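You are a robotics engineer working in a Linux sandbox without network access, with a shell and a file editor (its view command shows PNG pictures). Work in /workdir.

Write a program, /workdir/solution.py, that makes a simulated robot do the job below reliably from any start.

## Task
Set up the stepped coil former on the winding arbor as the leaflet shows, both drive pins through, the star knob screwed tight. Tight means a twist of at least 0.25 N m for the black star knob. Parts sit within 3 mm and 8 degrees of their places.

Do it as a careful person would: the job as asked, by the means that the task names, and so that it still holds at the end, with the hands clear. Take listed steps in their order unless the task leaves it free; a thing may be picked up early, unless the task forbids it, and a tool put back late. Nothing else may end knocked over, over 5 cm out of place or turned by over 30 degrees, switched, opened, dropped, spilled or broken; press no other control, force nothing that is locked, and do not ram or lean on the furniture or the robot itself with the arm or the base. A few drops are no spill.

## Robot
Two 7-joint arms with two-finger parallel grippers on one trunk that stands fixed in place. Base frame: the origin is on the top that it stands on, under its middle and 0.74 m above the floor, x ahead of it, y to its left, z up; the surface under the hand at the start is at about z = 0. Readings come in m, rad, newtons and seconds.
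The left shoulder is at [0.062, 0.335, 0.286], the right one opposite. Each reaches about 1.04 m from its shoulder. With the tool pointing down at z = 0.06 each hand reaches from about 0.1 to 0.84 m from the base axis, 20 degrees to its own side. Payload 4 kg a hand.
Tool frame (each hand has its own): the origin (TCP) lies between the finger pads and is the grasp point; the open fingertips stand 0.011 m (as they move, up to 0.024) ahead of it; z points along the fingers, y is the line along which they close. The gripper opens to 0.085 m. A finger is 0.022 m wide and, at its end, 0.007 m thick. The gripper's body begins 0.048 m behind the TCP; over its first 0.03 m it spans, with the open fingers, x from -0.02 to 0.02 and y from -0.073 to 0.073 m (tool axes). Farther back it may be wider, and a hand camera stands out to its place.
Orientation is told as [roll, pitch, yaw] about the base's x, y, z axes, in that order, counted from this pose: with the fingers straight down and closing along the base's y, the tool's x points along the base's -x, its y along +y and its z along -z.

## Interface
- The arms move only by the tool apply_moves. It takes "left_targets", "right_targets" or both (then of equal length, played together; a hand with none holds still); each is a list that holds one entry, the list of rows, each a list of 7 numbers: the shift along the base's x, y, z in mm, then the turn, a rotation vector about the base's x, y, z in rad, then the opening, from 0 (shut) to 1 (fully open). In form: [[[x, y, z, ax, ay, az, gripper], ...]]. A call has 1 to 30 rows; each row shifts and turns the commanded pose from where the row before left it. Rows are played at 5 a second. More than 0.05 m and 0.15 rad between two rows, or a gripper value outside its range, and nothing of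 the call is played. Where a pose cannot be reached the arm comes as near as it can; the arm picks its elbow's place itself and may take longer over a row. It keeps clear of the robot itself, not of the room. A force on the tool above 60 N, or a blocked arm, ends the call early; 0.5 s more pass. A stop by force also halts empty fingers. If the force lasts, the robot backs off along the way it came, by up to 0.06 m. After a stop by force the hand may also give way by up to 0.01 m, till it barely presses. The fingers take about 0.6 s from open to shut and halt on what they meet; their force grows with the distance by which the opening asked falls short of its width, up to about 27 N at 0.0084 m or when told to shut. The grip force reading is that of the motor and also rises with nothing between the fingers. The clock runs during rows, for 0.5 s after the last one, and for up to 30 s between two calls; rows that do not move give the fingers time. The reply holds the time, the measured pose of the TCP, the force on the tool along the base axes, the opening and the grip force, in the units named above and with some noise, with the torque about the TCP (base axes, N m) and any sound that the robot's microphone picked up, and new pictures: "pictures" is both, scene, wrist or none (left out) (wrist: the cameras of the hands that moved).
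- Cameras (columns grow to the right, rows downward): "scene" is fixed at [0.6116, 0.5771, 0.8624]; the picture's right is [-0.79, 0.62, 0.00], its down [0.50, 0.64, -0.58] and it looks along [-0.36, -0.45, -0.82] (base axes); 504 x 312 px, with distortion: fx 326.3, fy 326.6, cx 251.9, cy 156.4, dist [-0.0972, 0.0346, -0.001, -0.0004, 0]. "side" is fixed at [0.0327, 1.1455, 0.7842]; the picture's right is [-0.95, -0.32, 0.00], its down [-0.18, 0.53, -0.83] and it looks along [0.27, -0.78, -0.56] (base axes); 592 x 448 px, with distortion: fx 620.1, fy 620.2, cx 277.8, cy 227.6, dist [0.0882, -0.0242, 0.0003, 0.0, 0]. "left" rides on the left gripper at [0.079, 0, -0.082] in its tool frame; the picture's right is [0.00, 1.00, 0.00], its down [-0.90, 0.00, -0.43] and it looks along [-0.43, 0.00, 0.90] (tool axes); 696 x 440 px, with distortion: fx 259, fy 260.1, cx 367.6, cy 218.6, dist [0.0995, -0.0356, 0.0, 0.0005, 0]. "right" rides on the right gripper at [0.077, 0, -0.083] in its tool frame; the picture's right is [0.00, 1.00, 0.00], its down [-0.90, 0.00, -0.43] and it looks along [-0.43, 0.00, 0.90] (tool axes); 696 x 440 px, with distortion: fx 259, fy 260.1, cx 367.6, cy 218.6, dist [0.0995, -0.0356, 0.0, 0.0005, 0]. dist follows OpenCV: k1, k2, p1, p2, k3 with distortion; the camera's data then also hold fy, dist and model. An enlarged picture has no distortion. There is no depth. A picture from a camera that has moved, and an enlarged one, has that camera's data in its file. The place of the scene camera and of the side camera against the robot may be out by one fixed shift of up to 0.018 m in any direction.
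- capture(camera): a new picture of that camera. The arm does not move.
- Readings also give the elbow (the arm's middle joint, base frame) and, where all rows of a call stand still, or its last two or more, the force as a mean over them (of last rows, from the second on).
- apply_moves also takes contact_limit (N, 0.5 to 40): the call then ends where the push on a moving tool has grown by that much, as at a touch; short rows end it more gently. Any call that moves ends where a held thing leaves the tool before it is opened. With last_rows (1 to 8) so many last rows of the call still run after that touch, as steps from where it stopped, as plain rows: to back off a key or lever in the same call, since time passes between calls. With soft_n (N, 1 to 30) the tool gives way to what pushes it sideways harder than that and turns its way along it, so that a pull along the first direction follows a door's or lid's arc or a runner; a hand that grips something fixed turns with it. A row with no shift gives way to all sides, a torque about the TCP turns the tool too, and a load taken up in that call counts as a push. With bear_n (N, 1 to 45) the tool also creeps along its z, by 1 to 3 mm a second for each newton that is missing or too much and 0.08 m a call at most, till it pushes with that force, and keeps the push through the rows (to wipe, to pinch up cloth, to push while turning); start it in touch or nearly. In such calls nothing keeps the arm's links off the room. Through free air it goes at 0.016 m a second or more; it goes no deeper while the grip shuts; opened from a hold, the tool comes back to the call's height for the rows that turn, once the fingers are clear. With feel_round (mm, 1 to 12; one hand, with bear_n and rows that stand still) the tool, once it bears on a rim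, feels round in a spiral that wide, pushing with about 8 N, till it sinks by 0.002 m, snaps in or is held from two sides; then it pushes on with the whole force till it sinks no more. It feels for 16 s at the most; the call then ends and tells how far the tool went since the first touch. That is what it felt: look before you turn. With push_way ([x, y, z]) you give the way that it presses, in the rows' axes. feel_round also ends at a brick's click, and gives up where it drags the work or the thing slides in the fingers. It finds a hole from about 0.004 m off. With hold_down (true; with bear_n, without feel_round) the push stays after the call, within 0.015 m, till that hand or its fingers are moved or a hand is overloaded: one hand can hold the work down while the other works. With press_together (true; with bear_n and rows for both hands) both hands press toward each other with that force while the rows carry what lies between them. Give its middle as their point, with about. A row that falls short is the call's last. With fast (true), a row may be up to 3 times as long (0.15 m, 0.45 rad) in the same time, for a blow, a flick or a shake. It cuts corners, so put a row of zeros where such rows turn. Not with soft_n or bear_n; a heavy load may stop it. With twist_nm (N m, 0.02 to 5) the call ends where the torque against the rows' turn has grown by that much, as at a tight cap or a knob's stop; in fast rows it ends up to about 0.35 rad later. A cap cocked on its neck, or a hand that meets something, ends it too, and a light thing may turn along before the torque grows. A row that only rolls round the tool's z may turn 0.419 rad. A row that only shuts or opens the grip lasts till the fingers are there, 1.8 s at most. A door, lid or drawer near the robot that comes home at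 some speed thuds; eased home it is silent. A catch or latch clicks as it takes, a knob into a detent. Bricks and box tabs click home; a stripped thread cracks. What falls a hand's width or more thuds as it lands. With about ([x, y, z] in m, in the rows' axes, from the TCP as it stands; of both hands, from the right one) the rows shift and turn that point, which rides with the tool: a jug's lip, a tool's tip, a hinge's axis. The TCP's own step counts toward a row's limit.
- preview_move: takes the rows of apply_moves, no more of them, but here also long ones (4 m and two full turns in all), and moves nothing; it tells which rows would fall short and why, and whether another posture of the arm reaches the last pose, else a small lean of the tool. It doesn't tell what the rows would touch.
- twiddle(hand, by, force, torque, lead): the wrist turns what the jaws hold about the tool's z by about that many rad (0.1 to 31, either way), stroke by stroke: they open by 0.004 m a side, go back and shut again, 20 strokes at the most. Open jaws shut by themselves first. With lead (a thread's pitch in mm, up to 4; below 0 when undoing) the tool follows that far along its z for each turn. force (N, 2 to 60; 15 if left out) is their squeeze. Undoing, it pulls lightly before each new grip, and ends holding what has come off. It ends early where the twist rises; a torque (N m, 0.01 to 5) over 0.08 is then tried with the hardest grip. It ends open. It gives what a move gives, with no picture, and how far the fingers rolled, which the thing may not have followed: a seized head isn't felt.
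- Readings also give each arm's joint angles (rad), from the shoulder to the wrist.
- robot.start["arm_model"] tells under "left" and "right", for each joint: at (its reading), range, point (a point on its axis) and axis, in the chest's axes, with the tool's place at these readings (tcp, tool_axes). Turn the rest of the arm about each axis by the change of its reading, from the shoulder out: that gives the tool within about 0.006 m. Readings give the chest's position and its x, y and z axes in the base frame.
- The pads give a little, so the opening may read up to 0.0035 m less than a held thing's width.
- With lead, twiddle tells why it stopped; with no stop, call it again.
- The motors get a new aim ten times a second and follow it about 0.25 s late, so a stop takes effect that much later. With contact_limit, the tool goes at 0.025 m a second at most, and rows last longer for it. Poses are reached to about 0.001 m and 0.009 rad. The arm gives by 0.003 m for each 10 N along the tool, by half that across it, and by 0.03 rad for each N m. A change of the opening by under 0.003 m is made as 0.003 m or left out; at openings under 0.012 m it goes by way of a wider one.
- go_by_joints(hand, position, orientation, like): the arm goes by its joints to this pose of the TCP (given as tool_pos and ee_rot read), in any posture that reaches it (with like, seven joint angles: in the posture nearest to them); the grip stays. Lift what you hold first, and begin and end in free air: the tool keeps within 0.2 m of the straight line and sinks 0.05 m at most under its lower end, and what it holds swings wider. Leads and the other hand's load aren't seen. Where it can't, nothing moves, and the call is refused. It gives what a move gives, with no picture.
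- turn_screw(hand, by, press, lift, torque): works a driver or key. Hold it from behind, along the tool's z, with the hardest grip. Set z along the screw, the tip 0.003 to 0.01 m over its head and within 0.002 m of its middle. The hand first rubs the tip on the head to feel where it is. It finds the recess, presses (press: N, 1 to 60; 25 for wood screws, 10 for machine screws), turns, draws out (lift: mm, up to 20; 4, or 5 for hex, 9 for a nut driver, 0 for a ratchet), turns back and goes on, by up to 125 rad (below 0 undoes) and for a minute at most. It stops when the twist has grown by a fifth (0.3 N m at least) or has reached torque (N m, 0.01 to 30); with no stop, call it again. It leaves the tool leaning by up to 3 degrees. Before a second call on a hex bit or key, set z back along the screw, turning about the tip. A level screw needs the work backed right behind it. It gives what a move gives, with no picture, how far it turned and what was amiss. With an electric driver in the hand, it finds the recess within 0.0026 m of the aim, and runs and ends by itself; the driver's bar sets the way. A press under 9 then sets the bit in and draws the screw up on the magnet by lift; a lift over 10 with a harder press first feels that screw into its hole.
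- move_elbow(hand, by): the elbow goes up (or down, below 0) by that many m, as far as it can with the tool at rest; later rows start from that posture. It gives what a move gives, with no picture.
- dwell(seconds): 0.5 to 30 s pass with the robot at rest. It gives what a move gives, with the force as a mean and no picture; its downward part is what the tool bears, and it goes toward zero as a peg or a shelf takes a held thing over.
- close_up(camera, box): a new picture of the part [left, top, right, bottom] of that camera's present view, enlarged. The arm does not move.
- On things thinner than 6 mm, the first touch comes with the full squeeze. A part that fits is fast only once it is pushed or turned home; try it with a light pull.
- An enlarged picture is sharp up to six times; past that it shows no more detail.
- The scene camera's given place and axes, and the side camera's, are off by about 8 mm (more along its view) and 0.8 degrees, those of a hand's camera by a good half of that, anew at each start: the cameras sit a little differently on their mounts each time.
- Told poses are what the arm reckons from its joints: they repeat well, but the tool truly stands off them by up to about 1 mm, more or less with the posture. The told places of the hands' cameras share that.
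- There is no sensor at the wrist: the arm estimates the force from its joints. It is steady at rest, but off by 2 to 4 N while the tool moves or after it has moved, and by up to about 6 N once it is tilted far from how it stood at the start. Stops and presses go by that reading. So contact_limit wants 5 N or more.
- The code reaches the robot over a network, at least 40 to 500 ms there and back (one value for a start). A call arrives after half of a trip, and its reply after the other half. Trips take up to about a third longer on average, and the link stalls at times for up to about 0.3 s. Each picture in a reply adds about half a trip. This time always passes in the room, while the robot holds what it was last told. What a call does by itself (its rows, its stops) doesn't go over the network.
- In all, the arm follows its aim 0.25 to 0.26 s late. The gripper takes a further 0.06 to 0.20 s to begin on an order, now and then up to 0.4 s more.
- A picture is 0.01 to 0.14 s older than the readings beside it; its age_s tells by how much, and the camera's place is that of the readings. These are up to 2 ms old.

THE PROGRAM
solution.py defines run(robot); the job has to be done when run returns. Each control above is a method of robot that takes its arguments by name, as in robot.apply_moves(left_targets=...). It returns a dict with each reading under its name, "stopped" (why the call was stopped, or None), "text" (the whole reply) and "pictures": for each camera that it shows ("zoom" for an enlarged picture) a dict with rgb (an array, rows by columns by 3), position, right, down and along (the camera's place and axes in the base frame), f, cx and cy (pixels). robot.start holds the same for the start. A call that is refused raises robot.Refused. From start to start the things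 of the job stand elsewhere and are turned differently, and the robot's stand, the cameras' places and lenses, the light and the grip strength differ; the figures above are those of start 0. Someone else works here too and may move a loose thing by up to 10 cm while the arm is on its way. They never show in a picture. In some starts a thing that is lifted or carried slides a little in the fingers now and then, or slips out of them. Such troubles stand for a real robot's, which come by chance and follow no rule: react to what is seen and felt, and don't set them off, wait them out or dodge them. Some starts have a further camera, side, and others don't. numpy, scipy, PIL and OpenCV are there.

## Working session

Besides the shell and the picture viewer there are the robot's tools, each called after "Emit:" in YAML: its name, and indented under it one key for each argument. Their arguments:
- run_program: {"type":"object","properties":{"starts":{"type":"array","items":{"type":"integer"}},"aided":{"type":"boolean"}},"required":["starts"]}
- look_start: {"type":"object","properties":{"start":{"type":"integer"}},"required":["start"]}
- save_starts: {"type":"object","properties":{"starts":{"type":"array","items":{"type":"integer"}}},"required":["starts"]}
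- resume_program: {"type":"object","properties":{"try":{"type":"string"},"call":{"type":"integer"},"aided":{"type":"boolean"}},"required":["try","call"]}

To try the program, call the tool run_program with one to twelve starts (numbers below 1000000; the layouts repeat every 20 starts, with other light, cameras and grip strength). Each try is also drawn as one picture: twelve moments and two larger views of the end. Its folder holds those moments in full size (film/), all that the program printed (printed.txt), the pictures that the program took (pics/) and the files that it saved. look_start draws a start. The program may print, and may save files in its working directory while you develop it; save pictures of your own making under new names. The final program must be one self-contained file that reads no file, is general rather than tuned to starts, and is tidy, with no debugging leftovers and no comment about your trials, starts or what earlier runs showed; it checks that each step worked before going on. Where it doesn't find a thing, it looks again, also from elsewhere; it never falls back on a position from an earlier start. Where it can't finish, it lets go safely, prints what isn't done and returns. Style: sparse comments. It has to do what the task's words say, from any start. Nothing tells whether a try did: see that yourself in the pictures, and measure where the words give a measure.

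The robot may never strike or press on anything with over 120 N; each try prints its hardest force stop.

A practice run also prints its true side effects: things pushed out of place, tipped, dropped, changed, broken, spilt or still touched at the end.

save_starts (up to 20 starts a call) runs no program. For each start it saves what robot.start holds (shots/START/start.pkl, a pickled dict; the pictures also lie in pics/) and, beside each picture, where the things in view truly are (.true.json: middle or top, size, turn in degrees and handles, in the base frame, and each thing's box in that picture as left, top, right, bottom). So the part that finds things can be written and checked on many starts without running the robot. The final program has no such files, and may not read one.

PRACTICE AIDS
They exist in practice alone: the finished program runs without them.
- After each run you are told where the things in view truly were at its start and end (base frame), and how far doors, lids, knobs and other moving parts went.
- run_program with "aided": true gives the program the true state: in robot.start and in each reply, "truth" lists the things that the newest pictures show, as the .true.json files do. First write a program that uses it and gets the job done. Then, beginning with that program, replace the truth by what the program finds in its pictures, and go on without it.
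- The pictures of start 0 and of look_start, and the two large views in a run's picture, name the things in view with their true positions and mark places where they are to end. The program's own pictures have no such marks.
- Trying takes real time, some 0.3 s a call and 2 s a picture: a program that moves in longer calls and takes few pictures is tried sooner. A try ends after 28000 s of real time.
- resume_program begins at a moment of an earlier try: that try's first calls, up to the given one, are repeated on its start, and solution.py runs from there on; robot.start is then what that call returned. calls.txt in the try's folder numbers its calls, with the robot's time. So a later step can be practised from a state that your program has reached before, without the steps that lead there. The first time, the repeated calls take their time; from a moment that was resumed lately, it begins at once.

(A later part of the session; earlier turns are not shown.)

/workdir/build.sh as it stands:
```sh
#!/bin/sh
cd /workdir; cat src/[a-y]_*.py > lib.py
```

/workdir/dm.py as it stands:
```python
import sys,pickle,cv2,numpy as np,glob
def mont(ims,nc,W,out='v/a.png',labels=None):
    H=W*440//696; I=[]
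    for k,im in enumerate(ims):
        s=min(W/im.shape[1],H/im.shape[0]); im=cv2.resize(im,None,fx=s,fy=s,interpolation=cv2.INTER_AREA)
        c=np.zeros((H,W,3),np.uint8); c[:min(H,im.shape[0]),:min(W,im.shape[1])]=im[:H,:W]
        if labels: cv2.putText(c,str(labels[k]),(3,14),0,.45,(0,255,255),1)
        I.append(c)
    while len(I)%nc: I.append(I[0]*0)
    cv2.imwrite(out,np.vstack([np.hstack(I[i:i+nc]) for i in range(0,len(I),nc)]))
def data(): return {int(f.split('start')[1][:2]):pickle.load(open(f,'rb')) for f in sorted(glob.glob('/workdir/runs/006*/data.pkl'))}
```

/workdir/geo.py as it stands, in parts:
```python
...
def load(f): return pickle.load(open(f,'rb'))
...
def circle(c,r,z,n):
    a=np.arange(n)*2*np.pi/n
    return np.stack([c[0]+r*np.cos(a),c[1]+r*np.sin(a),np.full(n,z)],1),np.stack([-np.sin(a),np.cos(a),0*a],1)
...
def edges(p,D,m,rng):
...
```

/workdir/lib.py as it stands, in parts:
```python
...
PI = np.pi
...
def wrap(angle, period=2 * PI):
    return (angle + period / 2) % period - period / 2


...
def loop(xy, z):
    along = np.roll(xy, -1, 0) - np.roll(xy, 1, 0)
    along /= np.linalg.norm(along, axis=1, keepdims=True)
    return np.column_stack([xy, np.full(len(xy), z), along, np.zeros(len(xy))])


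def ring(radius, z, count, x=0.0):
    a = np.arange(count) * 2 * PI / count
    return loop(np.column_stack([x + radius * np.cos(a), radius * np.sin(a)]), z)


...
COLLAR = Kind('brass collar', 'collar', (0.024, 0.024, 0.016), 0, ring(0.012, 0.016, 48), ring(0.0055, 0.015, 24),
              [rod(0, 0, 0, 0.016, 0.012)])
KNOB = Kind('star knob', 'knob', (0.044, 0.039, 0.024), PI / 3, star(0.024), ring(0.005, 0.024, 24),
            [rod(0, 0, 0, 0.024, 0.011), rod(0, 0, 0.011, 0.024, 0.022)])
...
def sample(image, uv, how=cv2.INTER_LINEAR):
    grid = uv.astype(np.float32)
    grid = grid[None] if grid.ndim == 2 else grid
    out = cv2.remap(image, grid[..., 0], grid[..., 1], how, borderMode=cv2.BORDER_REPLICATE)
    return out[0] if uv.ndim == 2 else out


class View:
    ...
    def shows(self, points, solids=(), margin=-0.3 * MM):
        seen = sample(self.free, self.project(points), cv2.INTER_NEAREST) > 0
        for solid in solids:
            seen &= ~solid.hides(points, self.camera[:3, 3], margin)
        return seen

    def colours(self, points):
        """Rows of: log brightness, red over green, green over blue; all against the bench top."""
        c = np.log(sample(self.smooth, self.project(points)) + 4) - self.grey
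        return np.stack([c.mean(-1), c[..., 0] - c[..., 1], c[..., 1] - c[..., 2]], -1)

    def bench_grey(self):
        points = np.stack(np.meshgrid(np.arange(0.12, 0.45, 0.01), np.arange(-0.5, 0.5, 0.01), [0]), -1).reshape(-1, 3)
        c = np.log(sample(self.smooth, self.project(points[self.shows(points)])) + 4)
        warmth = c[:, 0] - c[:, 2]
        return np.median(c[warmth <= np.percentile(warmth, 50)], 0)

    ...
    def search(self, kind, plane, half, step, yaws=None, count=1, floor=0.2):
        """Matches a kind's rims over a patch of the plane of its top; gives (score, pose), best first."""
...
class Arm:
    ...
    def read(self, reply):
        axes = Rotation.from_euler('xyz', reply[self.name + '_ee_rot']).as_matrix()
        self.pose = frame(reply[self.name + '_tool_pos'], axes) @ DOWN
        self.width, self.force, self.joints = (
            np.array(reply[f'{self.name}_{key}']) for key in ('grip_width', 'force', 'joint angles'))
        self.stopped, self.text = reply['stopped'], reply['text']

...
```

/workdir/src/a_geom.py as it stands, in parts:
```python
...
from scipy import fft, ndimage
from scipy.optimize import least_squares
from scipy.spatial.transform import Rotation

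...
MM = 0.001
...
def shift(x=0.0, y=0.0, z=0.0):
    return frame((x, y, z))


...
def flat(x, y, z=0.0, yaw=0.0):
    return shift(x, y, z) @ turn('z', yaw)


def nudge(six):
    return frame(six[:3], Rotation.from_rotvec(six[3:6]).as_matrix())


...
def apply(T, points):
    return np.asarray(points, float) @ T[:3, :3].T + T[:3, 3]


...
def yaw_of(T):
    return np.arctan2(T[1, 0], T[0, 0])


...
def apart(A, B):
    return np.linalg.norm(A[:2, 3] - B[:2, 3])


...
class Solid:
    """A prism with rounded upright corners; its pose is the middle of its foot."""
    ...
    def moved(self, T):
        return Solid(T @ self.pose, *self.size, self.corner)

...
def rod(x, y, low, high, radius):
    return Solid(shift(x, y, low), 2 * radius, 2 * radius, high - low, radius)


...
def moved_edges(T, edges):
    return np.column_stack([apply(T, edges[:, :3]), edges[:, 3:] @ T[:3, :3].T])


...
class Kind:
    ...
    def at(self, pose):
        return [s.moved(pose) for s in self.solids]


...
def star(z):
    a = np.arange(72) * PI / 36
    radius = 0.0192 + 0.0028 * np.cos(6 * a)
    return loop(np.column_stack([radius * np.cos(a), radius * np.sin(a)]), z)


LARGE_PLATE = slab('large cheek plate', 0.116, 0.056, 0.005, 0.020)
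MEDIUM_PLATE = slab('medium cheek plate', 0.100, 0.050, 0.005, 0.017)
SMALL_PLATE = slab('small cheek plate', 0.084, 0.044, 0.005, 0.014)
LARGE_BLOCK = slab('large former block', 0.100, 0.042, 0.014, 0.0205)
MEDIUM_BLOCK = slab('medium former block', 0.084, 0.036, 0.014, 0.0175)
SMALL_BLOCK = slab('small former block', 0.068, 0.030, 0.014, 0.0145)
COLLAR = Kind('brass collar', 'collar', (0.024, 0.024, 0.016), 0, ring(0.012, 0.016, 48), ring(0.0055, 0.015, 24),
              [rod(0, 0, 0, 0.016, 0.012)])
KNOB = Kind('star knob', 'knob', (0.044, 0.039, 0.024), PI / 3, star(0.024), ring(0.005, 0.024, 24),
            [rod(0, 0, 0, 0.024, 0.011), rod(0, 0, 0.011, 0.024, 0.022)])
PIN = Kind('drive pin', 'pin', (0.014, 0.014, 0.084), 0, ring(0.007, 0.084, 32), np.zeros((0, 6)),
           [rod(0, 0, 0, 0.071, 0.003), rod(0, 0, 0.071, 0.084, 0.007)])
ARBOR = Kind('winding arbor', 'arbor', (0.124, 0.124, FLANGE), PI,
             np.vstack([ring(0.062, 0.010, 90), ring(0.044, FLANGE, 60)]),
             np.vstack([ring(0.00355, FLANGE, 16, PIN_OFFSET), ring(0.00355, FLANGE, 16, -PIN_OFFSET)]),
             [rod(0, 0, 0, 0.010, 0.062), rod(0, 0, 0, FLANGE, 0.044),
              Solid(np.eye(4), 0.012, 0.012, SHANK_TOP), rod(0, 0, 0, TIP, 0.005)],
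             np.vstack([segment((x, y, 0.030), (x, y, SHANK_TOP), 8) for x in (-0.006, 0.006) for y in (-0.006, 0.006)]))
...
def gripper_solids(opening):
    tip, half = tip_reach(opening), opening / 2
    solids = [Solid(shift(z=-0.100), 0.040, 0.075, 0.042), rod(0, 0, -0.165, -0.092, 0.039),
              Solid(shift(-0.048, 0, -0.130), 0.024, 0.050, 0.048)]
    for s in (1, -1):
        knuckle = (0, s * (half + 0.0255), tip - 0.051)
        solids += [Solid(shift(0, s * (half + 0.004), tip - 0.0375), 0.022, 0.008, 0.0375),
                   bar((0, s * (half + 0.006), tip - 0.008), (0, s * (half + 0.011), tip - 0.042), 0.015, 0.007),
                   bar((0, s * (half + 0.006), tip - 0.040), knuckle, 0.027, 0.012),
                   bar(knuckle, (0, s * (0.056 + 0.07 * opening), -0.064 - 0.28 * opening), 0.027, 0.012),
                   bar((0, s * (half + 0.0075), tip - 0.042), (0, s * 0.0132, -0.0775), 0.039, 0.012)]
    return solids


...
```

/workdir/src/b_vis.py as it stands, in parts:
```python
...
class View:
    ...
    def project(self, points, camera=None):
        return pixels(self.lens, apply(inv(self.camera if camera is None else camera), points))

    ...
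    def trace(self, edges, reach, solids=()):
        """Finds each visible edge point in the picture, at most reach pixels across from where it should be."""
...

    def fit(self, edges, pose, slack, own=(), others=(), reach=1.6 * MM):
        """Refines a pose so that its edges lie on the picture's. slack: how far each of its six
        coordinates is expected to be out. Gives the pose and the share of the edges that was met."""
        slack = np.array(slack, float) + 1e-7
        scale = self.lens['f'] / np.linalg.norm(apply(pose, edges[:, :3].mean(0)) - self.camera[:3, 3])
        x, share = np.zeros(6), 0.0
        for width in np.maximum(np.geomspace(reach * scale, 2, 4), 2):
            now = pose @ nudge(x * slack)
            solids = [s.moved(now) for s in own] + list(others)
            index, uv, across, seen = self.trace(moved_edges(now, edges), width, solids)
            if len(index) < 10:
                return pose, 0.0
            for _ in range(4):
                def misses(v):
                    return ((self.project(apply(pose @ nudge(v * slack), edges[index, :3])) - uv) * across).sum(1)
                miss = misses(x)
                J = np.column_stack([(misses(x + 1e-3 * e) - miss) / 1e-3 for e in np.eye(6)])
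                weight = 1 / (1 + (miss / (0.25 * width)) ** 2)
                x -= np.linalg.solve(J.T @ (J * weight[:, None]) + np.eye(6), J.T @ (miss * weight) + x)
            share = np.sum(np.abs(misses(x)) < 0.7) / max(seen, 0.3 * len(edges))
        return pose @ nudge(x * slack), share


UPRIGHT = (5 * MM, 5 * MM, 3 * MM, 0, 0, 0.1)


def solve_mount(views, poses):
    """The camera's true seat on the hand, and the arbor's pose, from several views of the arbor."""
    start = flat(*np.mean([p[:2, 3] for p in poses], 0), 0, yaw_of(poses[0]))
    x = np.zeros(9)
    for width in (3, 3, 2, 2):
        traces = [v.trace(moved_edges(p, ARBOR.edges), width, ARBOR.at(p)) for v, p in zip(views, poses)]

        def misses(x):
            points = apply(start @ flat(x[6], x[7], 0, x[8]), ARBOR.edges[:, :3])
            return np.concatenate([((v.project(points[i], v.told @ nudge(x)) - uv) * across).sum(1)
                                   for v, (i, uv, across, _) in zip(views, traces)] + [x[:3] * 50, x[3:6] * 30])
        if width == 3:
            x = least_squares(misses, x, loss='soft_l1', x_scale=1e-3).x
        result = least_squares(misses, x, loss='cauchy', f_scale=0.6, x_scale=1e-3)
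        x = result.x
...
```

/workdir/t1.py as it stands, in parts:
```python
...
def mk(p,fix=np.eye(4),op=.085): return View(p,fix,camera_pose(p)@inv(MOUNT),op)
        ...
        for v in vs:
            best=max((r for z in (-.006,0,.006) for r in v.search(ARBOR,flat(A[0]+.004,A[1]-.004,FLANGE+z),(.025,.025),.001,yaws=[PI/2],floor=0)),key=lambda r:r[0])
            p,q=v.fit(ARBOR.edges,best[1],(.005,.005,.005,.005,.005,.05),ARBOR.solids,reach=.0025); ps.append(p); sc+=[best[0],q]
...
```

Emit:
resume_program:
  try: "009_start21"
  call: 275
  aided: true

```text
start 21: the program ran to its end; ended at 753 s after 56 calls; force stops 0; side effects: none; picture: runs/010_start21/film.png
truly, at the start (base frame, m): large cheek plate middle [0.225, 0.259, 0.019], turned -92.0 degrees; large former block middle [0.173, -0.02, 0.007], turned 128.0 degrees; large cheek plate middle [0.32, 0.4, 0.019], turned -92.0 degrees; medium former block middle [0.131, 0.097, 0.007], turned 94.0 degrees; medium cheek plate middle [0.23, 0.403, 0.019], turned -92.0 degrees; small former block middle [0.461, -0.254, 0.007], turned -94.0 degrees; small cheek plate middle [0.315, 0.256, 0.019], turned -92.0 degrees; red-headed drive pin middle [0.401, -0.113, 0.046], turned -90.0 degrees; red-headed drive pin middle [0.4, -0.157, 0.046], turned -90.0 degrees; brass collar middle [0.275, -0.221, 0.008], turned -103.0 degrees; black star knob middle [0.355, -0.229, 0.012], turned 113.0 degrees; coil former leaflet middle [0.544, 0.153, 0.133], turned -103.0 degrees; winding arbor middle [0.32, 0.04, 0.058], turned -90.0 degrees; small blue-ended wire reel middle [0.645, 0.47, 0.031], turned -90.0 degrees; small black-ended wire reel middle [0.66, 0.57, 0.04], turned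 -90.0 degrees; ribbed plywood board middle [0.272, 0.329, 0.008], turned -92.0 degrees
truly, at the end (base frame, m): large cheek plate middle [0.32, 0.04, 0.024], turned -90.0 degrees; large former block middle [0.32, 0.04, 0.034], turned -90.0 degrees; large cheek plate middle [0.32, 0.04, 0.043], turned -90.0 degrees; medium former block middle [0.32, 0.04, 0.053], turned 90.0 degrees; medium cheek plate middle [0.32, 0.04, 0.062], turned -90.0 degrees; small former block middle [0.32, 0.04, 0.072], turned -91.0 degrees; small cheek plate middle [0.32, 0.04, 0.081], turned -91.0 degrees; red-headed drive pin middle [0.32, 0.019, 0.056], turned -87.0 degrees; red-headed drive pin middle [0.321, 0.061, 0.056], turned -67.0 degrees; brass collar middle [0.32, 0.04, 0.092], turned -104.0 degrees; black star knob middle [0.32, 0.04, 0.112], turned -78.0 degrees; winding arbor middle [0.32, 0.04, 0.058], turned -90.0 degrees; coil former leaflet middle [0.544, 0.153, 0.133], turned -103.0 degrees; ribbed plywood board middle [0.272, 0.329, 0.008], turned -92.0 degrees
[0.21, 0.16, -0.05] 0.826 0.0648 [(-73.0, [0.1, 0.124])]
[0.25, 0.21, 0.0] 0.826 0.044 [(-73.0, [0.1, 0.124])]
[0.07, 0.44, 0.28] 0.81 0.044 [(-73.0, [0.1, 0.124])]
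[0.24, 0.34, -0.48] 0.803 0.044 [(-73.0, [0.1, 0.124])]
[-0.02, -0.21, 0.2] 0.789 0.044 [(-74.0, [0.1, 0.124])]
[0.44, 0.65, 0.03] 0.786 0.044 [(-74.0, [0.1, 0.124])]
[-0.07, 0.21, -0.08] 0.767 0.044 [(-75.0, [0.1, 0.124])]
[0.66, 0.58, -0.06] 0.753 0.044 [(-76.0, [0.1, 0.124])]
[0.52, 0.38, -0.02] 0.747 0.044 [(-76.0, [0.1, 0.124])]
[0.21, 0.15, 0.26] 0.735 0.044 [(-76.0, [0.1, 0.124])]
[0.47, 0.46, -0.06] 0.719 0.044 [(-77.0, [0.1, 0.124])]
[0.18, 0.0, 0.13] 0.707 0.044 [(-77.0, [0.1, 0.124])]
[0.12, 0.08, 0.39] 0.693 0.044 [(-78.0, [0.1, 0.124])]
[0.61, 0.36, 0.02] 0.688 0.044 [(-78.0, [0.1, 0.124])]
[0.48, 0.18, -0.18] 0.674 0.044 [(-78.0, [0.1, 0.124])]
[0.4, 0.3, -0.29] 0.66 0.044 [(-78.0, [0.1, 0.124])]
[0.12, 0.04, 0.21] 0.644 0.0435 [(-78.0, [0.1, 0.124])]
[0.31, 0.21, 0.13] 0.641 0.0435 [(-78.0, [0.1, 0.124])]
[0.27, 0.1, -0.18] 0.631 0.0656 [(-78.0, [0.1, 0.124])]
```

```bash
cd /workdir && cat > exp3.py <<'E'

def run(robot):
    for tq in (.1,.2,.3,.4,.5,.6,.8,1.0,1.3,1.8):
        r=robot.twiddle(hand='right',by=3,force=20,torque=tq,lead=1.5)
        print(tq,r['t'],r['right_tool_pos'],r['fingers rolled'],r['strokes'],r['stopped'],[(t['yaw'],t['foot_top_z']) for t in robot.capture(camera='right')['truth'] if 'knob' in t['name']],[l for l in r['text'].split('\n') if 'sound' in l or 'hear' in l])
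E
cat lib.py exp3.py > solution.py
```

```text
(no output)
```

Emit:
resume_program:
  try: "009_start21"
  call: 273
  aided: true

```text
start 21: the program ran to its end; ended at 870 s after 20 calls; force stops 0; side effects: none; picture: runs/011_start21/film.png
truly, at the start (base frame, m): large cheek plate middle [0.225, 0.259, 0.019], turned -92.0 degrees; large former block middle [0.173, -0.02, 0.007], turned 128.0 degrees; large cheek plate middle [0.32, 0.4, 0.019], turned -92.0 degrees; medium former block middle [0.131, 0.097, 0.007], turned 94.0 degrees; medium cheek plate middle [0.23, 0.403, 0.019], turned -92.0 degrees; small former block middle [0.461, -0.254, 0.007], turned -94.0 degrees; small cheek plate middle [0.315, 0.256, 0.019], turned -92.0 degrees; red-headed drive pin middle [0.401, -0.113, 0.046], turned -90.0 degrees; red-headed drive pin middle [0.4, -0.157, 0.046], turned -90.0 degrees; brass collar middle [0.275, -0.221, 0.008], turned -103.0 degrees; black star knob middle [0.355, -0.229, 0.012], turned 113.0 degrees; coil former leaflet middle [0.544, 0.153, 0.133], turned -103.0 degrees; winding arbor middle [0.32, 0.04, 0.058], turned -90.0 degrees; small blue-ended wire reel middle [0.645, 0.47, 0.031], turned -90.0 degrees; small black-ended wire reel middle [0.66, 0.57, 0.04], turned -90.0 degrees; ribbed plywood board middle [0.272, 0.329, 0.008], turned -92.0 degrees
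truly, at the end (base frame, m): large cheek plate middle [0.316, 0.039, 0.024], turned 167.0 degrees; large former block middle [0.316, 0.039, 0.034], turned 167.0 degrees; large cheek plate middle [0.316, 0.039, 0.043], turned 167.0 degrees; medium former block middle [0.316, 0.039, 0.053], turned -13.0 degrees; medium cheek plate middle [0.316, 0.039, 0.062], turned 167.0 degrees; small former block middle [0.316, 0.039, 0.072], turned 166.0 degrees; small cheek plate middle [0.316, 0.039, 0.081], turned 166.0 degrees; red-headed drive pin middle [0.295, 0.044, 0.056], turned 177.0 degrees; red-headed drive pin middle [0.336, 0.035, 0.056], turned -163.0 degrees; brass collar middle [0.316, 0.039, 0.092], turned 153.0 degrees; black star knob middle [0.316, 0.04, 0.112], turned 117.0 degrees; winding arbor middle [0.316, 0.04, 0.058], turned 167.0 degrees; coil former leaflet middle [0.544, 0.153, 0.133], turned -103.0 degrees; ribbed plywood board middle [0.272, 0.329, 0.008], turned -92.0 degrees
0.1 689.2 [0.3199, 0.0408, 0.1331] 0.035 2 the twist at the wrist rose to the torque asked for [(-43.0, [0.1, 0.124])] []
0.2 701.9 [0.3199, 0.0408, 0.1333] 0.035 2 the twist at the wrist rose to the torque asked for [(-52.0, [0.1, 0.124])] []
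0.3 714.6 [0.3199, 0.0409, 0.1335] 0.017 2 the twist at the wrist rose to the torque asked for [(-60.0, [0.1, 0.124])] []
0.4 727.5 [0.3199, 0.041, 0.1336] 0.017 2 the twist at the wrist rose to the torque asked for [(-72.0, [0.1, 0.124])] []
0.5 741.6 [0.3198, 0.0411, 0.1333] 0.279 2 the twist at the wrist rose to the torque asked for [(-99.0, [0.1, 0.124])] []
0.6 773.6 [0.3192, 0.0392, 0.1323] 0.995 4 the twist at the wrist rose to the torque asked for [(-145.0, [0.1, 0.124])] []
0.8 801.4 [0.3187, 0.0394, 0.1302] 2.409 4 the twist at the wrist rose to the torque asked for [(107.0, [0.1, 0.124])] []
1.0 821.4 [0.3185, 0.0427, 0.1277] 3.002 3 None [(-19.0, [0.1, 0.124])] []
1.3 850.6 [0.3182, 0.0421, 0.1257] 1.92 4 it turns too hard, or the strokes slip, at about 0.81 N m [(-132.0, [0.1, 0.124])] []
1.8 869.3 [0.3162, 0.0437, 0.1242] 3.002 3 None [(117.0, [0.1, 0.124])] []
```

```bash
cd /workdir && python - <<'E'
import re
s=open('src/b_vis.py').read()
i=s.index('    def fit(self')
s=s[:i]+'''    def fit(self, edges, pose, slack, own=(), others=(), reach=1.6 * MM):
        """Refines a pose so that its edges lie on the picture's. slack: how far each of its six
        coordinates is expected to be out. Gives the pose and the share of the edges that was met."""
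        slack = np.array(slack, float)
        scale = self.lens['f'] / np.linalg.norm(apply(pose, edges[:, :3].mean(0)) - self.camera[:3, 3])
        x = np.zeros(6)
        for width in np.maximum(np.geomspace(reach * scale, 2, 4), 2):
            now = pose @ nudge(x * slack)
            solids = [s.moved(now) for s in own] + list(others)
            index, uv, across, seen = self.trace(moved_edges(now, edges), width, solids)
            if len(index) < 10:
                return pose, 0.0
            x, miss = adjust(lambda v: ((self.project(apply(pose @ nudge(v * slack), edges[index, :3])) - uv)
                                        * across).sum(1), x, 0.25 * width)
        near = max(0.7, 0.25 * MM * scale)
        return pose @ nudge(x * slack), np.sum(np.abs(miss) < near) / max(seen, 0.3 * len(edges))


def adjust(misses, x, width, trust=1.0):
    """Least squares that gives up on misses far over width, and holds x near zero."""
    for _ in range(4):
        miss = misses(x)
        J = np.column_stack([(misses(x + 1e-3 * e) - miss) / 1e-3 for e in np.eye(len(x))])
        weight = trust / (1 + (miss / width) ** 2)
        x = x - np.linalg.solve(J.T @ (J * weight[:, None]) + np.eye(len(x)), J.T @ (miss * weight) + x)
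    return x, misses(x)


def solve_mount(views, poses):
    """The camera's true seat on the hand, and the arbor's pose, from several views of the arbor."""
    start = flat(*np.mean([p[:2, 3] for p in poses], 0), 0, yaw_of(poses[0]))
    slack = np.array([4 * MM] * 3 + [0.008] * 3 + [0.02, 0.02, 0, 0, 0, 0.1])
    x = np.zeros(12)

    def misses(x):
        points = apply(start @ nudge((x * slack)[6:]), ARBOR.edges[:, :3])
        return np.concatenate([((v.project(points[i], v.told @ nudge(x * slack)) - uv) * across).sum(1)
                               for v, (i, uv, across, _) in zip(views, traces)])

    for width in (20, 2, 0.6, 0.6):
        traces = [v.trace(moved_edges(p, ARBOR.edges), 2.5, ARBOR.at(p)) for v, p in zip(views, poses)]
        x, miss = adjust(misses, x, width, 0.3)
        if width < 1:
            poses = [start @ nudge((x * slack)[6:])] * len(views)
            for v in views:
                v.camera = v.told @ nudge(x * slack)
    return nudge(x * slack), poses[0], np.sum(np.abs(miss) < 1) / max(1, sum(t[3] for t in traces))
'''
open('src/b_vis.py','w').write(s)
s=open('src/a_geom.py').read()
s=s.replace("from scipy.optimize import least_squares\n","")
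s=s.replace("Solid(shift(z=-0.100), 0.040, 0.075, 0.042)","Solid(shift(z=-0.100), 0.040, 0.075, 0.052)")
s=s.replace("[rod(0, 0, 0, 0.071, 0.003), rod(0, 0, 0.071, 0.084, 0.007)]","[rod(0, 0, 0, 0.070, 0.003), rod(0, 0, 0.070, 0.084, 0.007)]")
open('src/a_geom.py','w').write(s)
E
sh build.sh; time python t1.py
```

```text
21 right [0.67 1.   0.55 0.99 0.61 0.94] fix [5.45 1.06 5.75] [-0.28  9.37  3.15] err [-0.19  0.71] 89.98 0.98 0.2
21 left [0.7  0.99 0.52 0.96 0.62 0.94] fix [-1.43  1.29  1.2 ] [0.28 5.81 3.57] err [-0.55 -0.11] 90.2 0.96 0.2
22 right [0.63 0.97 0.59 0.99 0.59 0.98] fix [-0.02  2.86 -1.28] [2.77 1.81 1.76] err [-0.26  0.11] 89.69 0.98 0.1
22 left [0.7  0.99 0.59 0.92 0.66 0.94] fix [ 0.65  1.78 -6.18] [-0.25 -7.87 -3.95] err [ 0.   -0.56] 90.08 0.96 0.1
23 right [0.54 0.98 0.54 0.99 0.5  0.98] fix [0.53 2.71 4.3 ] [-1.25 -2.55 -1.34] err [0.79 0.33] 89.67 0.99 0.1
23 left [0.68 0.98 0.6  0.94 0.6  0.98] fix [ 1.7  -3.03 -0.15] [-8.84 -9.   -5.55] err [-0.46 -0.76] 89.72 0.97 0.2
24 right [0.67 0.97 0.63 0.99 0.58 0.97] fix [ 1.66 -2.06 -3.32] [4.97 1.76 0.1 ] err [ 1.   -0.72] 89.98 0.98 0.1
24 left [0.69 0.98 0.47 0.94 0.55 0.96] fix [ 1.69 -3.5  -9.45] [-3.02  0.45 -0.98] err [0.76 0.03] 90.08 0.97 0.2
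25 right [0.55 0.97 0.57 1.   0.56 0.98] fix [0.38 0.32 4.15] [-0.09  2.31  0.58] err [-0.16  0.37] 89.81 0.98 0.2
25 left [0.66 0.97 0.55 0.92 0.62 0.92] fix [-2.09  3.46 -6.43] [1.18 3.19 2.25] err [-0.38 -0.19] 89.68 0.95 0.2
26 right [0.63 1.   0.66 0.98 0.62 0.95] fix [ 0.07  2.4  -2.51] [-8.07  4.34  3.02] err [ 0.06 -0.64] 90.26 0.98 0.1
26 left [0.72 0.97 0.54 0.95 0.67 0.97] fix [ 2.12 -2.33  3.77] [10.19 -1.8  -1.7 ] err [-0.18 -0.18] 90.26 0.97 0.2
27 right [0.28 0.98 0.28 0.31 0.25 0.93] fix [-0.05 -2.1  13.56] [ 1.22 -1.27 -0.89] err [0.25 0.43] 89.43 0.98 0.2
27 left [0.66 0.97 0.57 0.96 0.59 0.94] fix [ 0.12 -2.82 -8.22] [-0.05  3.76  1.92] err [ 0.68 -0.92] 89.45 0.96 0.1
28 right [0.62 0.96 0.66 0.98 0.7  0.96] fix [-1.31 -2.02 -1.78] [3.64 5.53 2.44] err [ 0.26 -0.12] 90.44 0.98 0.1
28 left [0.7  0.98 0.55 0.93 0.55 0.96] fix [ 3.23  4.23 -2.58] [-0.1   0.77 -0.75] err [-0.74 -0.18] 90.02 0.97 0.1
29 right [0.61 0.99 0.62 0.99 0.65 0.95] fix [0.66 2.55 7.56] [0.69 5.52 1.01] err [-0.67 -0.09] 90.16 0.98 0.2
29 left [0.51 0.97 0.46 0.95 0.5  0.94] fix [1.78 3.37 5.74] [-1.64 -3.33 -1.24] err [-0.15  0.54] 90.03 0.95 0.1
30 right [0.57 0.99 0.56 0.97 0.55 0.96] fix [-2.39  5.03  0.24] [-0.93  6.49  4.42] err [ 0.17 -0.24] 89.9 0.98 0.2
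30 left [0.63 0.97 0.49 0.95 0.54 0.96] fix [-0.45 -3.3   0.31] [ 4.26 -4.73 -2.2 ] err [ 0.26 -0.39] 89.73 0.97 0.1
31 right [0.53 0.99 0.52 0.99 0.49 0.96] fix [ 1.37 -0.25  2.26] [7.97 2.93 0.99] err [ 0.33 -0.5 ] 89.9 0.99 0.1
31 left [0.64 1.   0.59 0.95 0.51 0.95] fix [ 3.43 -1.48 -8.92] [ 0.38  0.13 -0.53] err [0.34 0.39] 90.17 0.97 0.1
32 right [0.71 0.99 0.62 0.99 0.63 0.99] fix [3.56 2.83 1.29] [-7.36  3.06  0.31] err [-0.01 -0.41] 89.89 0.99 0.1
32 left [0.7  0.99 0.56 0.92 0.66 0.92] fix [-0.25 -0.14  1.28] [-4.93 -9.49 -5.37] err [ 0.18 -0.08] 89.83 0.94 0.1
real	0m4.234s
user	0m4.015s
sys	0m0.309s
```

```bash
cd /workdir && sed -i 's/for z in (-.006,0,.006)/for z in (-.012,-.006,0,.006,.012)/' t1.py && python t1.py | grep "^27" && cat > t2.py <<'E'
from t1 import *
D=data(); FIX=pickle.load(open('fix.pkl','rb'))
ims=[];l=[]
for s,d in D.items():
    for n,k in (('knob',KNOB),('collar',COLLAR)):
        if n not in d: continue
        v=mk(d[n],FIX[s,'right']); t=[t for t in d['truth'] if n in t['name']][0]
        c=t['centre']; r=v.search(k,flat(c[0],c[1],k.height),(.01,.01),.0007,floor=0)[0]
        p,q=v.fit(k.edges,r[1],(.003,.003,0,0,0,.1 if k.period else 0),k.solids)
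        # ortho
        st=.0002; xs=np.arange(-150,151)*st
        P=apply(p@shift(z=k.height),np.stack(np.meshgrid(xs,xs,[0]),-1)[:,:,0]); im=sample(v.rgb,v.project(P))
        im=np.clip(im*(2.2 if k is KNOB else 1),0,255).astype(np.uint8)[:,:,::-1].copy()
        for e in k.edges: cv2.circle(im,(int(round(e[0]/st+150)),int(round(e[1]/st+150))),1,(0,255,0),-1)
        print(s,n,round(r[0],2),round(q,2),(p[:2,3]-c[:2])*1e3,round(np.degrees(wrap(yaw_of(p)-np.radians(t['yaw']),PI/3))))
        ims.append(im); l.append(s)
ims=ims[:18]
while len(ims)%6: ims.append(ims[0]*0)
cv2.imwrite('v/a.png',np.vstack([np.hstack(ims[i:i+6]) for i in range(0,len(ims),6)]))
E
python t2.py
```

```text
27 right [0.63 0.98 0.63 0.98 0.56 0.93] fix [-0.05 -2.06 13.55] [ 1.38 -1.25 -0.87] err [0.25 0.42] 89.43 0.97 0.2
27 left [0.66 0.97 0.57 0.96 0.59 0.94] fix [ 0.12 -2.82 -8.22] [-0.05  3.76  1.92] err [ 0.68 -0.92] 89.45 0.96 0.2
21 knob 0.48 0.35 [0.79 0.71] 3
21 collar 0.91 1.0 [0.64 0.64] -17
22 knob 0.45 0.35 [-0.59 -0.18] -3
22 collar 0.86 1.0 [-0.03  0.5 ] 24
23 collar 0.91 1.0 [ 0.15 -0.86] 9
24 collar 0.87 1.0 [ 1.02 -0.76] -16
25 knob 0.46 0.28 [-0.51 -0.08] 0
26 collar 0.9 1.0 [-0.86 -0.18] 11
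28 knob 0.49 0.28 [ 0.61 -0.75] 1
28 collar 0.84 1.0 [ 0.38 -0.14] 4
29 knob 0.47 0.29 [-0.78 -1.05] 0
29 collar 0.89 1.0 [-0.04  0.14] -14
30 knob 0.46 0.28 [ 0.02 -0.37] 0
30 collar 0.9 1.0 [-0.15 -0.04] 25
31 collar 0.85 1.0 [ 0.27 -0.47] 6
32 knob 0.4 0.3 [ 0.02 -0.45] 4
32 collar 0.86 1.0 [ 0.85 -0.33] -4
```

View /workdir/v/a.png

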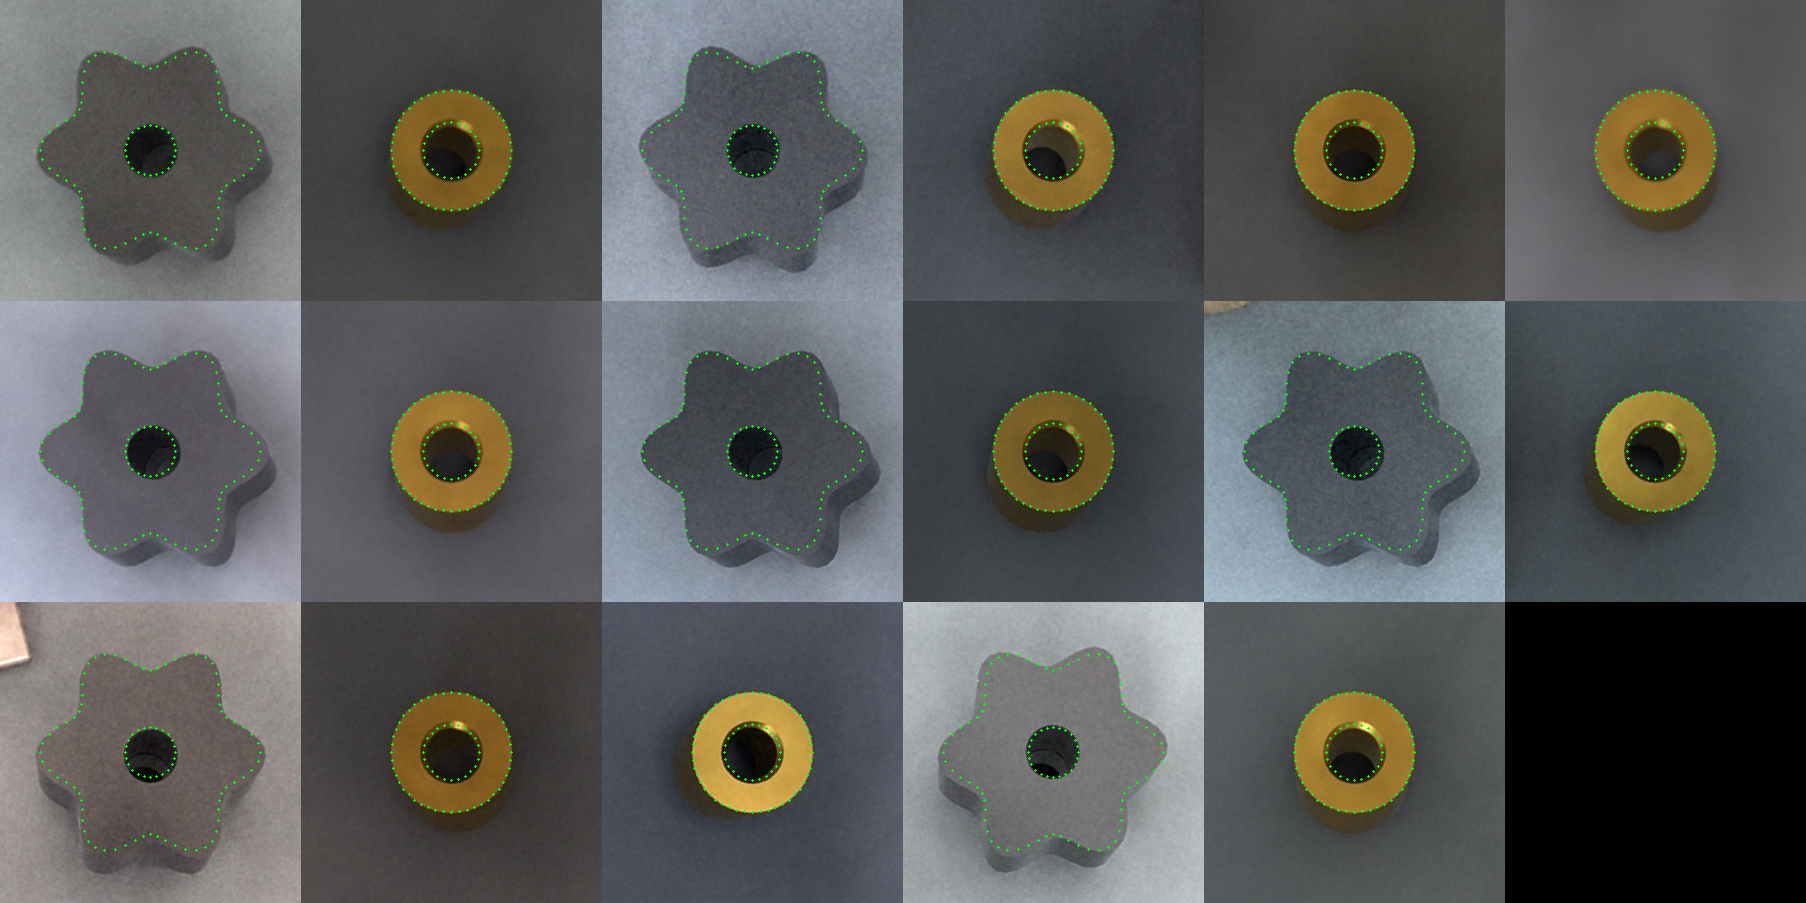

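```bash
cd /workdir && cat > t3.py <<'E'
from t1 import *
D=data(); FIX=pickle.load(open('fix.pkl','rb'))
def st(r,a,z=.024):
    t=np.arange(72)*PI/36; R=r+a*np.cos(6*t); return loop(np.c_[R*np.cos(t),R*np.sin(t)],z)
for s,d in D.items():
    for n,k in (('knob',KNOB),('collar',COLLAR)):
        if n not in d: continue
        v=mk(d[n],FIX[s,'right']); t=[t for t in d['truth'] if n in t['name']][0]
        c=t['centre']; p=v.search(k,flat(c[0],c[1],k.height),(.01,.01),.0007,floor=0)[0][1]
        f=(lambda x: moved_edges(p@flat(x[0],x[1],0,x[2]*50),np.vstack([st(.02+x[3],.0028+x[4]),ring(.0054+x[5],.024,24)]))) if k is KNOB else (lambda x: moved_edges(p@flat(x[0],x[1]),np.vstack([ring(.012+x[3],.016,48),ring(.0062+x[5],.016,24)])))
        x=np.zeros(6)
        for w in (5,3,2,2):
            i,uv,ac,_=v.trace(f(x*1e-3),w)
            x,m=adjust(lambda x:((v.project(f(x*1e-3)[i,:3])-uv)*ac).sum(1),x,w/4)
        print(s,n,x[3:],np.mean(abs(m)<.7).round(2),len(i))
E
python t3.py; python - <<'E'
from dm import *
D=data()
mont([D[s]['pins']['rgb'][:,:,::-1] for s in (21,22,23,24,25,26)],3,560)
E
```

```text
21 knob [-0.04  0.11 -0.13] 0.97 91
21 collar [ 0.06  0.   -0.  ] 1.0 72
22 knob [ 0.02  0.11 -0.09] 0.97 91
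22 collar [0.05 0.   0.03] 1.0 72
23 collar [0.06 0.   0.06] 1.0 71
24 collar [ 0.07  0.   -0.01] 0.99 72
25 knob [ 0.03  0.12 -0.08] 0.95 93
26 collar [0.06 0.   0.03] 1.0 71
28 knob [ 0.04  0.15 -0.06] 0.96 94
28 collar [0.03 0.   0.04] 1.0 72
29 knob [ 0.01  0.14 -0.06] 0.95 93
29 collar [0.04 0.   0.04] 1.0 72
30 knob [ 0.03  0.14 -0.1 ] 0.89 89
30 collar [0.05 0.   0.05] 1.0 72
31 collar [0.03 0.   0.03] 1.0 72
32 knob [ 0.05  0.12 -0.08] 0.91 90
32 collar [0.05 0.   0.05] 1.0 72
```

View /workdir/v/a.png

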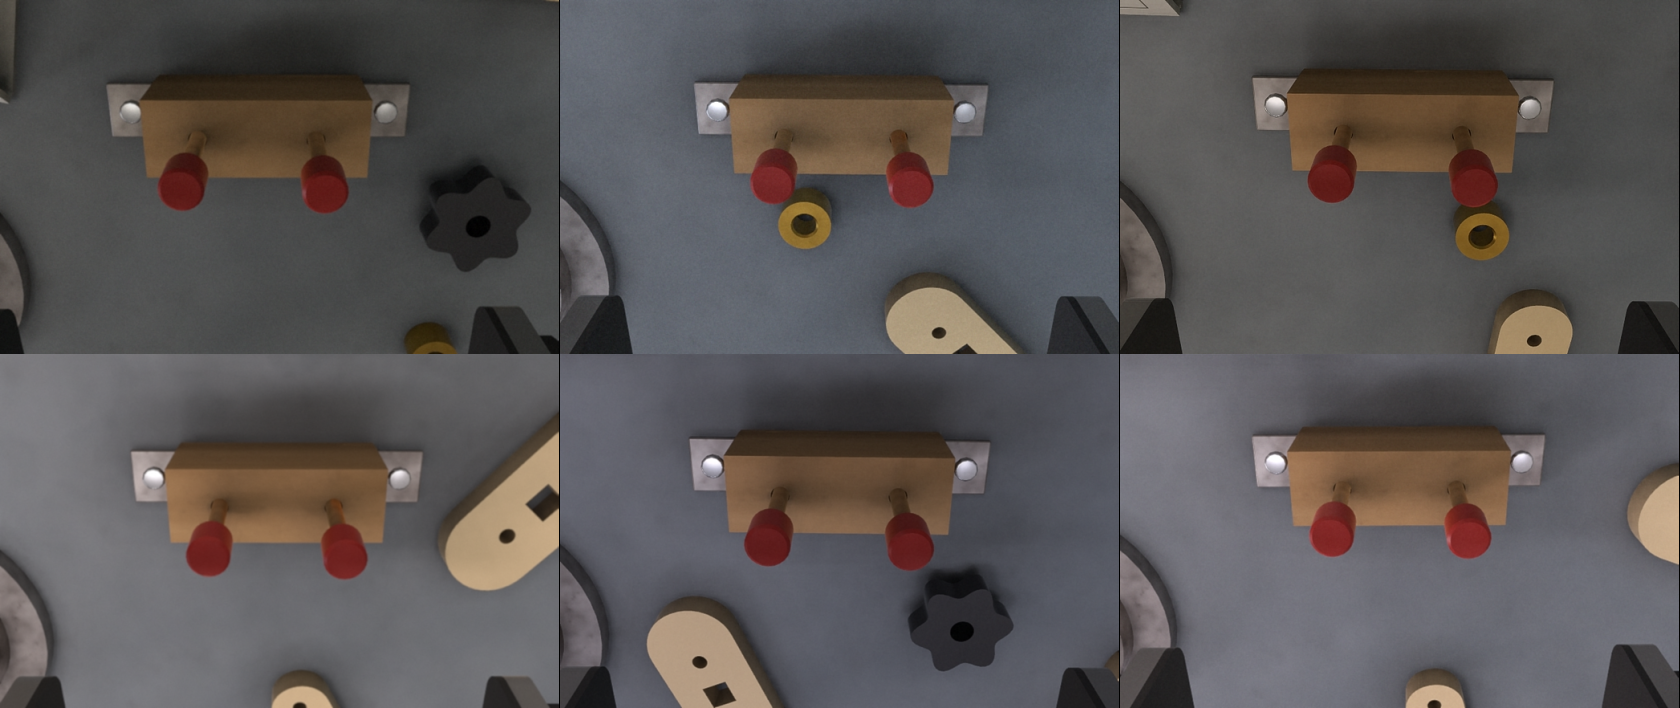

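```bash
cd /workdir && python - <<'E'
s=open('src/a_geom.py').read()
s=s.replace("radius = 0.0192 + 0.0028 * np.cos(6 * a)","radius = 0.020 + 0.0029 * np.cos(6 * a)")
s=s.replace("ring(0.0055, 0.015, 24)","ring(0.0062, 0.016, 24)")
s=s.replace("(0.044, 0.039, 0.024), PI / 3, star(0.024), ring(0.005, 0.024, 24)","(0.046, 0.044, 0.024), PI / 3, star(0.024), ring(0.0053, 0.024, 24)")
open('src/a_geom.py','w').write(s)
E
sh build.sh; cat > t4.py <<'E'
from t1 import *
D=data(); FIX=pickle.load(open('fix.pkl','rb'))
KINDS=[LARGE_PLATE,MEDIUM_PLATE,SMALL_PLATE,LARGE_BLOCK,MEDIUM_BLOCK,SMALL_BLOCK,COLLAR,KNOB,PIN,ARBOR]
def tp(t): return flat(*t['centre'][:2],max(0,t['foot_top_z'][0]),np.radians(t['yaw']))
def truths(d):
    out=[]
    for t in d['truth']:
        for k in KINDS:
            if k.name in t['name'] and not any(k is o and apart(p,tp(t))<.01 for o,p in out): out.append((k,tp(t)))
    return out
if __name__=='__main__':
  C={}
  for s,d in D.items():
    for n in ('s0','s1','s2'):
        v=mk(d[n],FIX[s,d[n]['hand']]); v.grey=v.bench_grey()
        for k,p in truths(d):
            f=apply(p,k.outline[:,:3]*(.7,.7,1))
            ok=v.shows(apply(p,k.outline[:,:3]))
            if ok.mean()<.9: continue
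            c=np.median(v.colours(f),0)
            r=v.search(k,p@shift(z=k.height),(.008,.008),.002,floor=-1)
            if not r: print('none',s,n,k.name); continue
            q,sh=v.fit(k.edges,r[0][1],(.004,.004,.002,0,0,.08*(k.period>0)),k.solids,reach=.004)
            C.setdefault(k.family,[]).append([*c,r[0][0],sh,apart(q,p)*1e3,apart(v.camera,p)])
  for f,c in C.items():
    c=np.array(c); print(f,len(c)); print(np.percentile(c,[0,10,50,90,100],axis=0))
E
python t4.py
```

```text
plate 45
[[-0.5   0.27  0.1   0.5   0.83  0.47  0.01]
 [-0.44  0.32  0.12  0.55  0.87  0.63  0.03]
 [-0.32  0.44  0.22  0.6   0.92  0.97  0.1 ]
 [-0.06  0.52  0.27  0.68  0.98  1.74  0.2 ]
 [ 0.14  0.53  0.29  0.72  1.    2.65  0.25]]
block 57
[[0.35 0.07 0.2  0.73 0.92 0.15 0.01]
 [0.37 0.14 0.24 0.75 0.97 0.56 0.08]
 [0.44 0.16 0.27 0.81 1.   1.36 0.22]
 [0.53 0.17 0.27 0.86 1.   2.88 0.44]
 [0.61 0.18 0.29 0.88 1.   4.07 0.52]]
collar 20
[[-0.45  0.07  0.43  0.45  0.65  0.31  0.01]
 [-0.4   0.16  0.54  0.51  0.68  0.46  0.06]
 [-0.05  0.24  0.68  0.69  0.81  1.3   0.21]
 [ 0.56  0.26  0.73  0.81  0.9   2.06  0.42]
 [ 0.74  0.28  0.78  0.87  1.    2.87  0.48]]
knob 21
[[-0.82 -0.   -0.01  0.35  0.67  0.76  0.02]
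 [-0.78  0.02 -0.    0.49  0.77  0.83  0.13]
 [-0.62  0.05  0.    0.56  0.84  1.27  0.18]
 [-0.45  0.05  0.02  0.61  0.9   3.55  0.43]
 [-0.32  0.06  0.03  0.67  0.94  4.25  0.47]]
pin 39
[[-0.31  0.55  0.03  0.28  0.47  0.03  0.07]
 [-0.23  0.71  0.04  0.44  0.66  0.24  0.09]
 [-0.15  0.84  0.09  0.49  0.81  1.8   0.23]
 [-0.01  0.92  0.12  0.53  0.94  3.84  0.35]
 [ 0.12  1.    0.13  0.58  1.    8.63  0.4 ]]
arbor 12
[[0.44 0.   0.03 0.64 0.81 0.15 0.04]
 [0.49 0.02 0.04 0.69 0.84 0.41 0.05]
 [0.71 0.07 0.05 0.77 0.95 0.95 0.08]
 [0.84 0.08 0.08 0.83 0.99 1.46 0.18]
 [0.88 0.1  0.1  0.86 0.99 1.51 0.19]]
```

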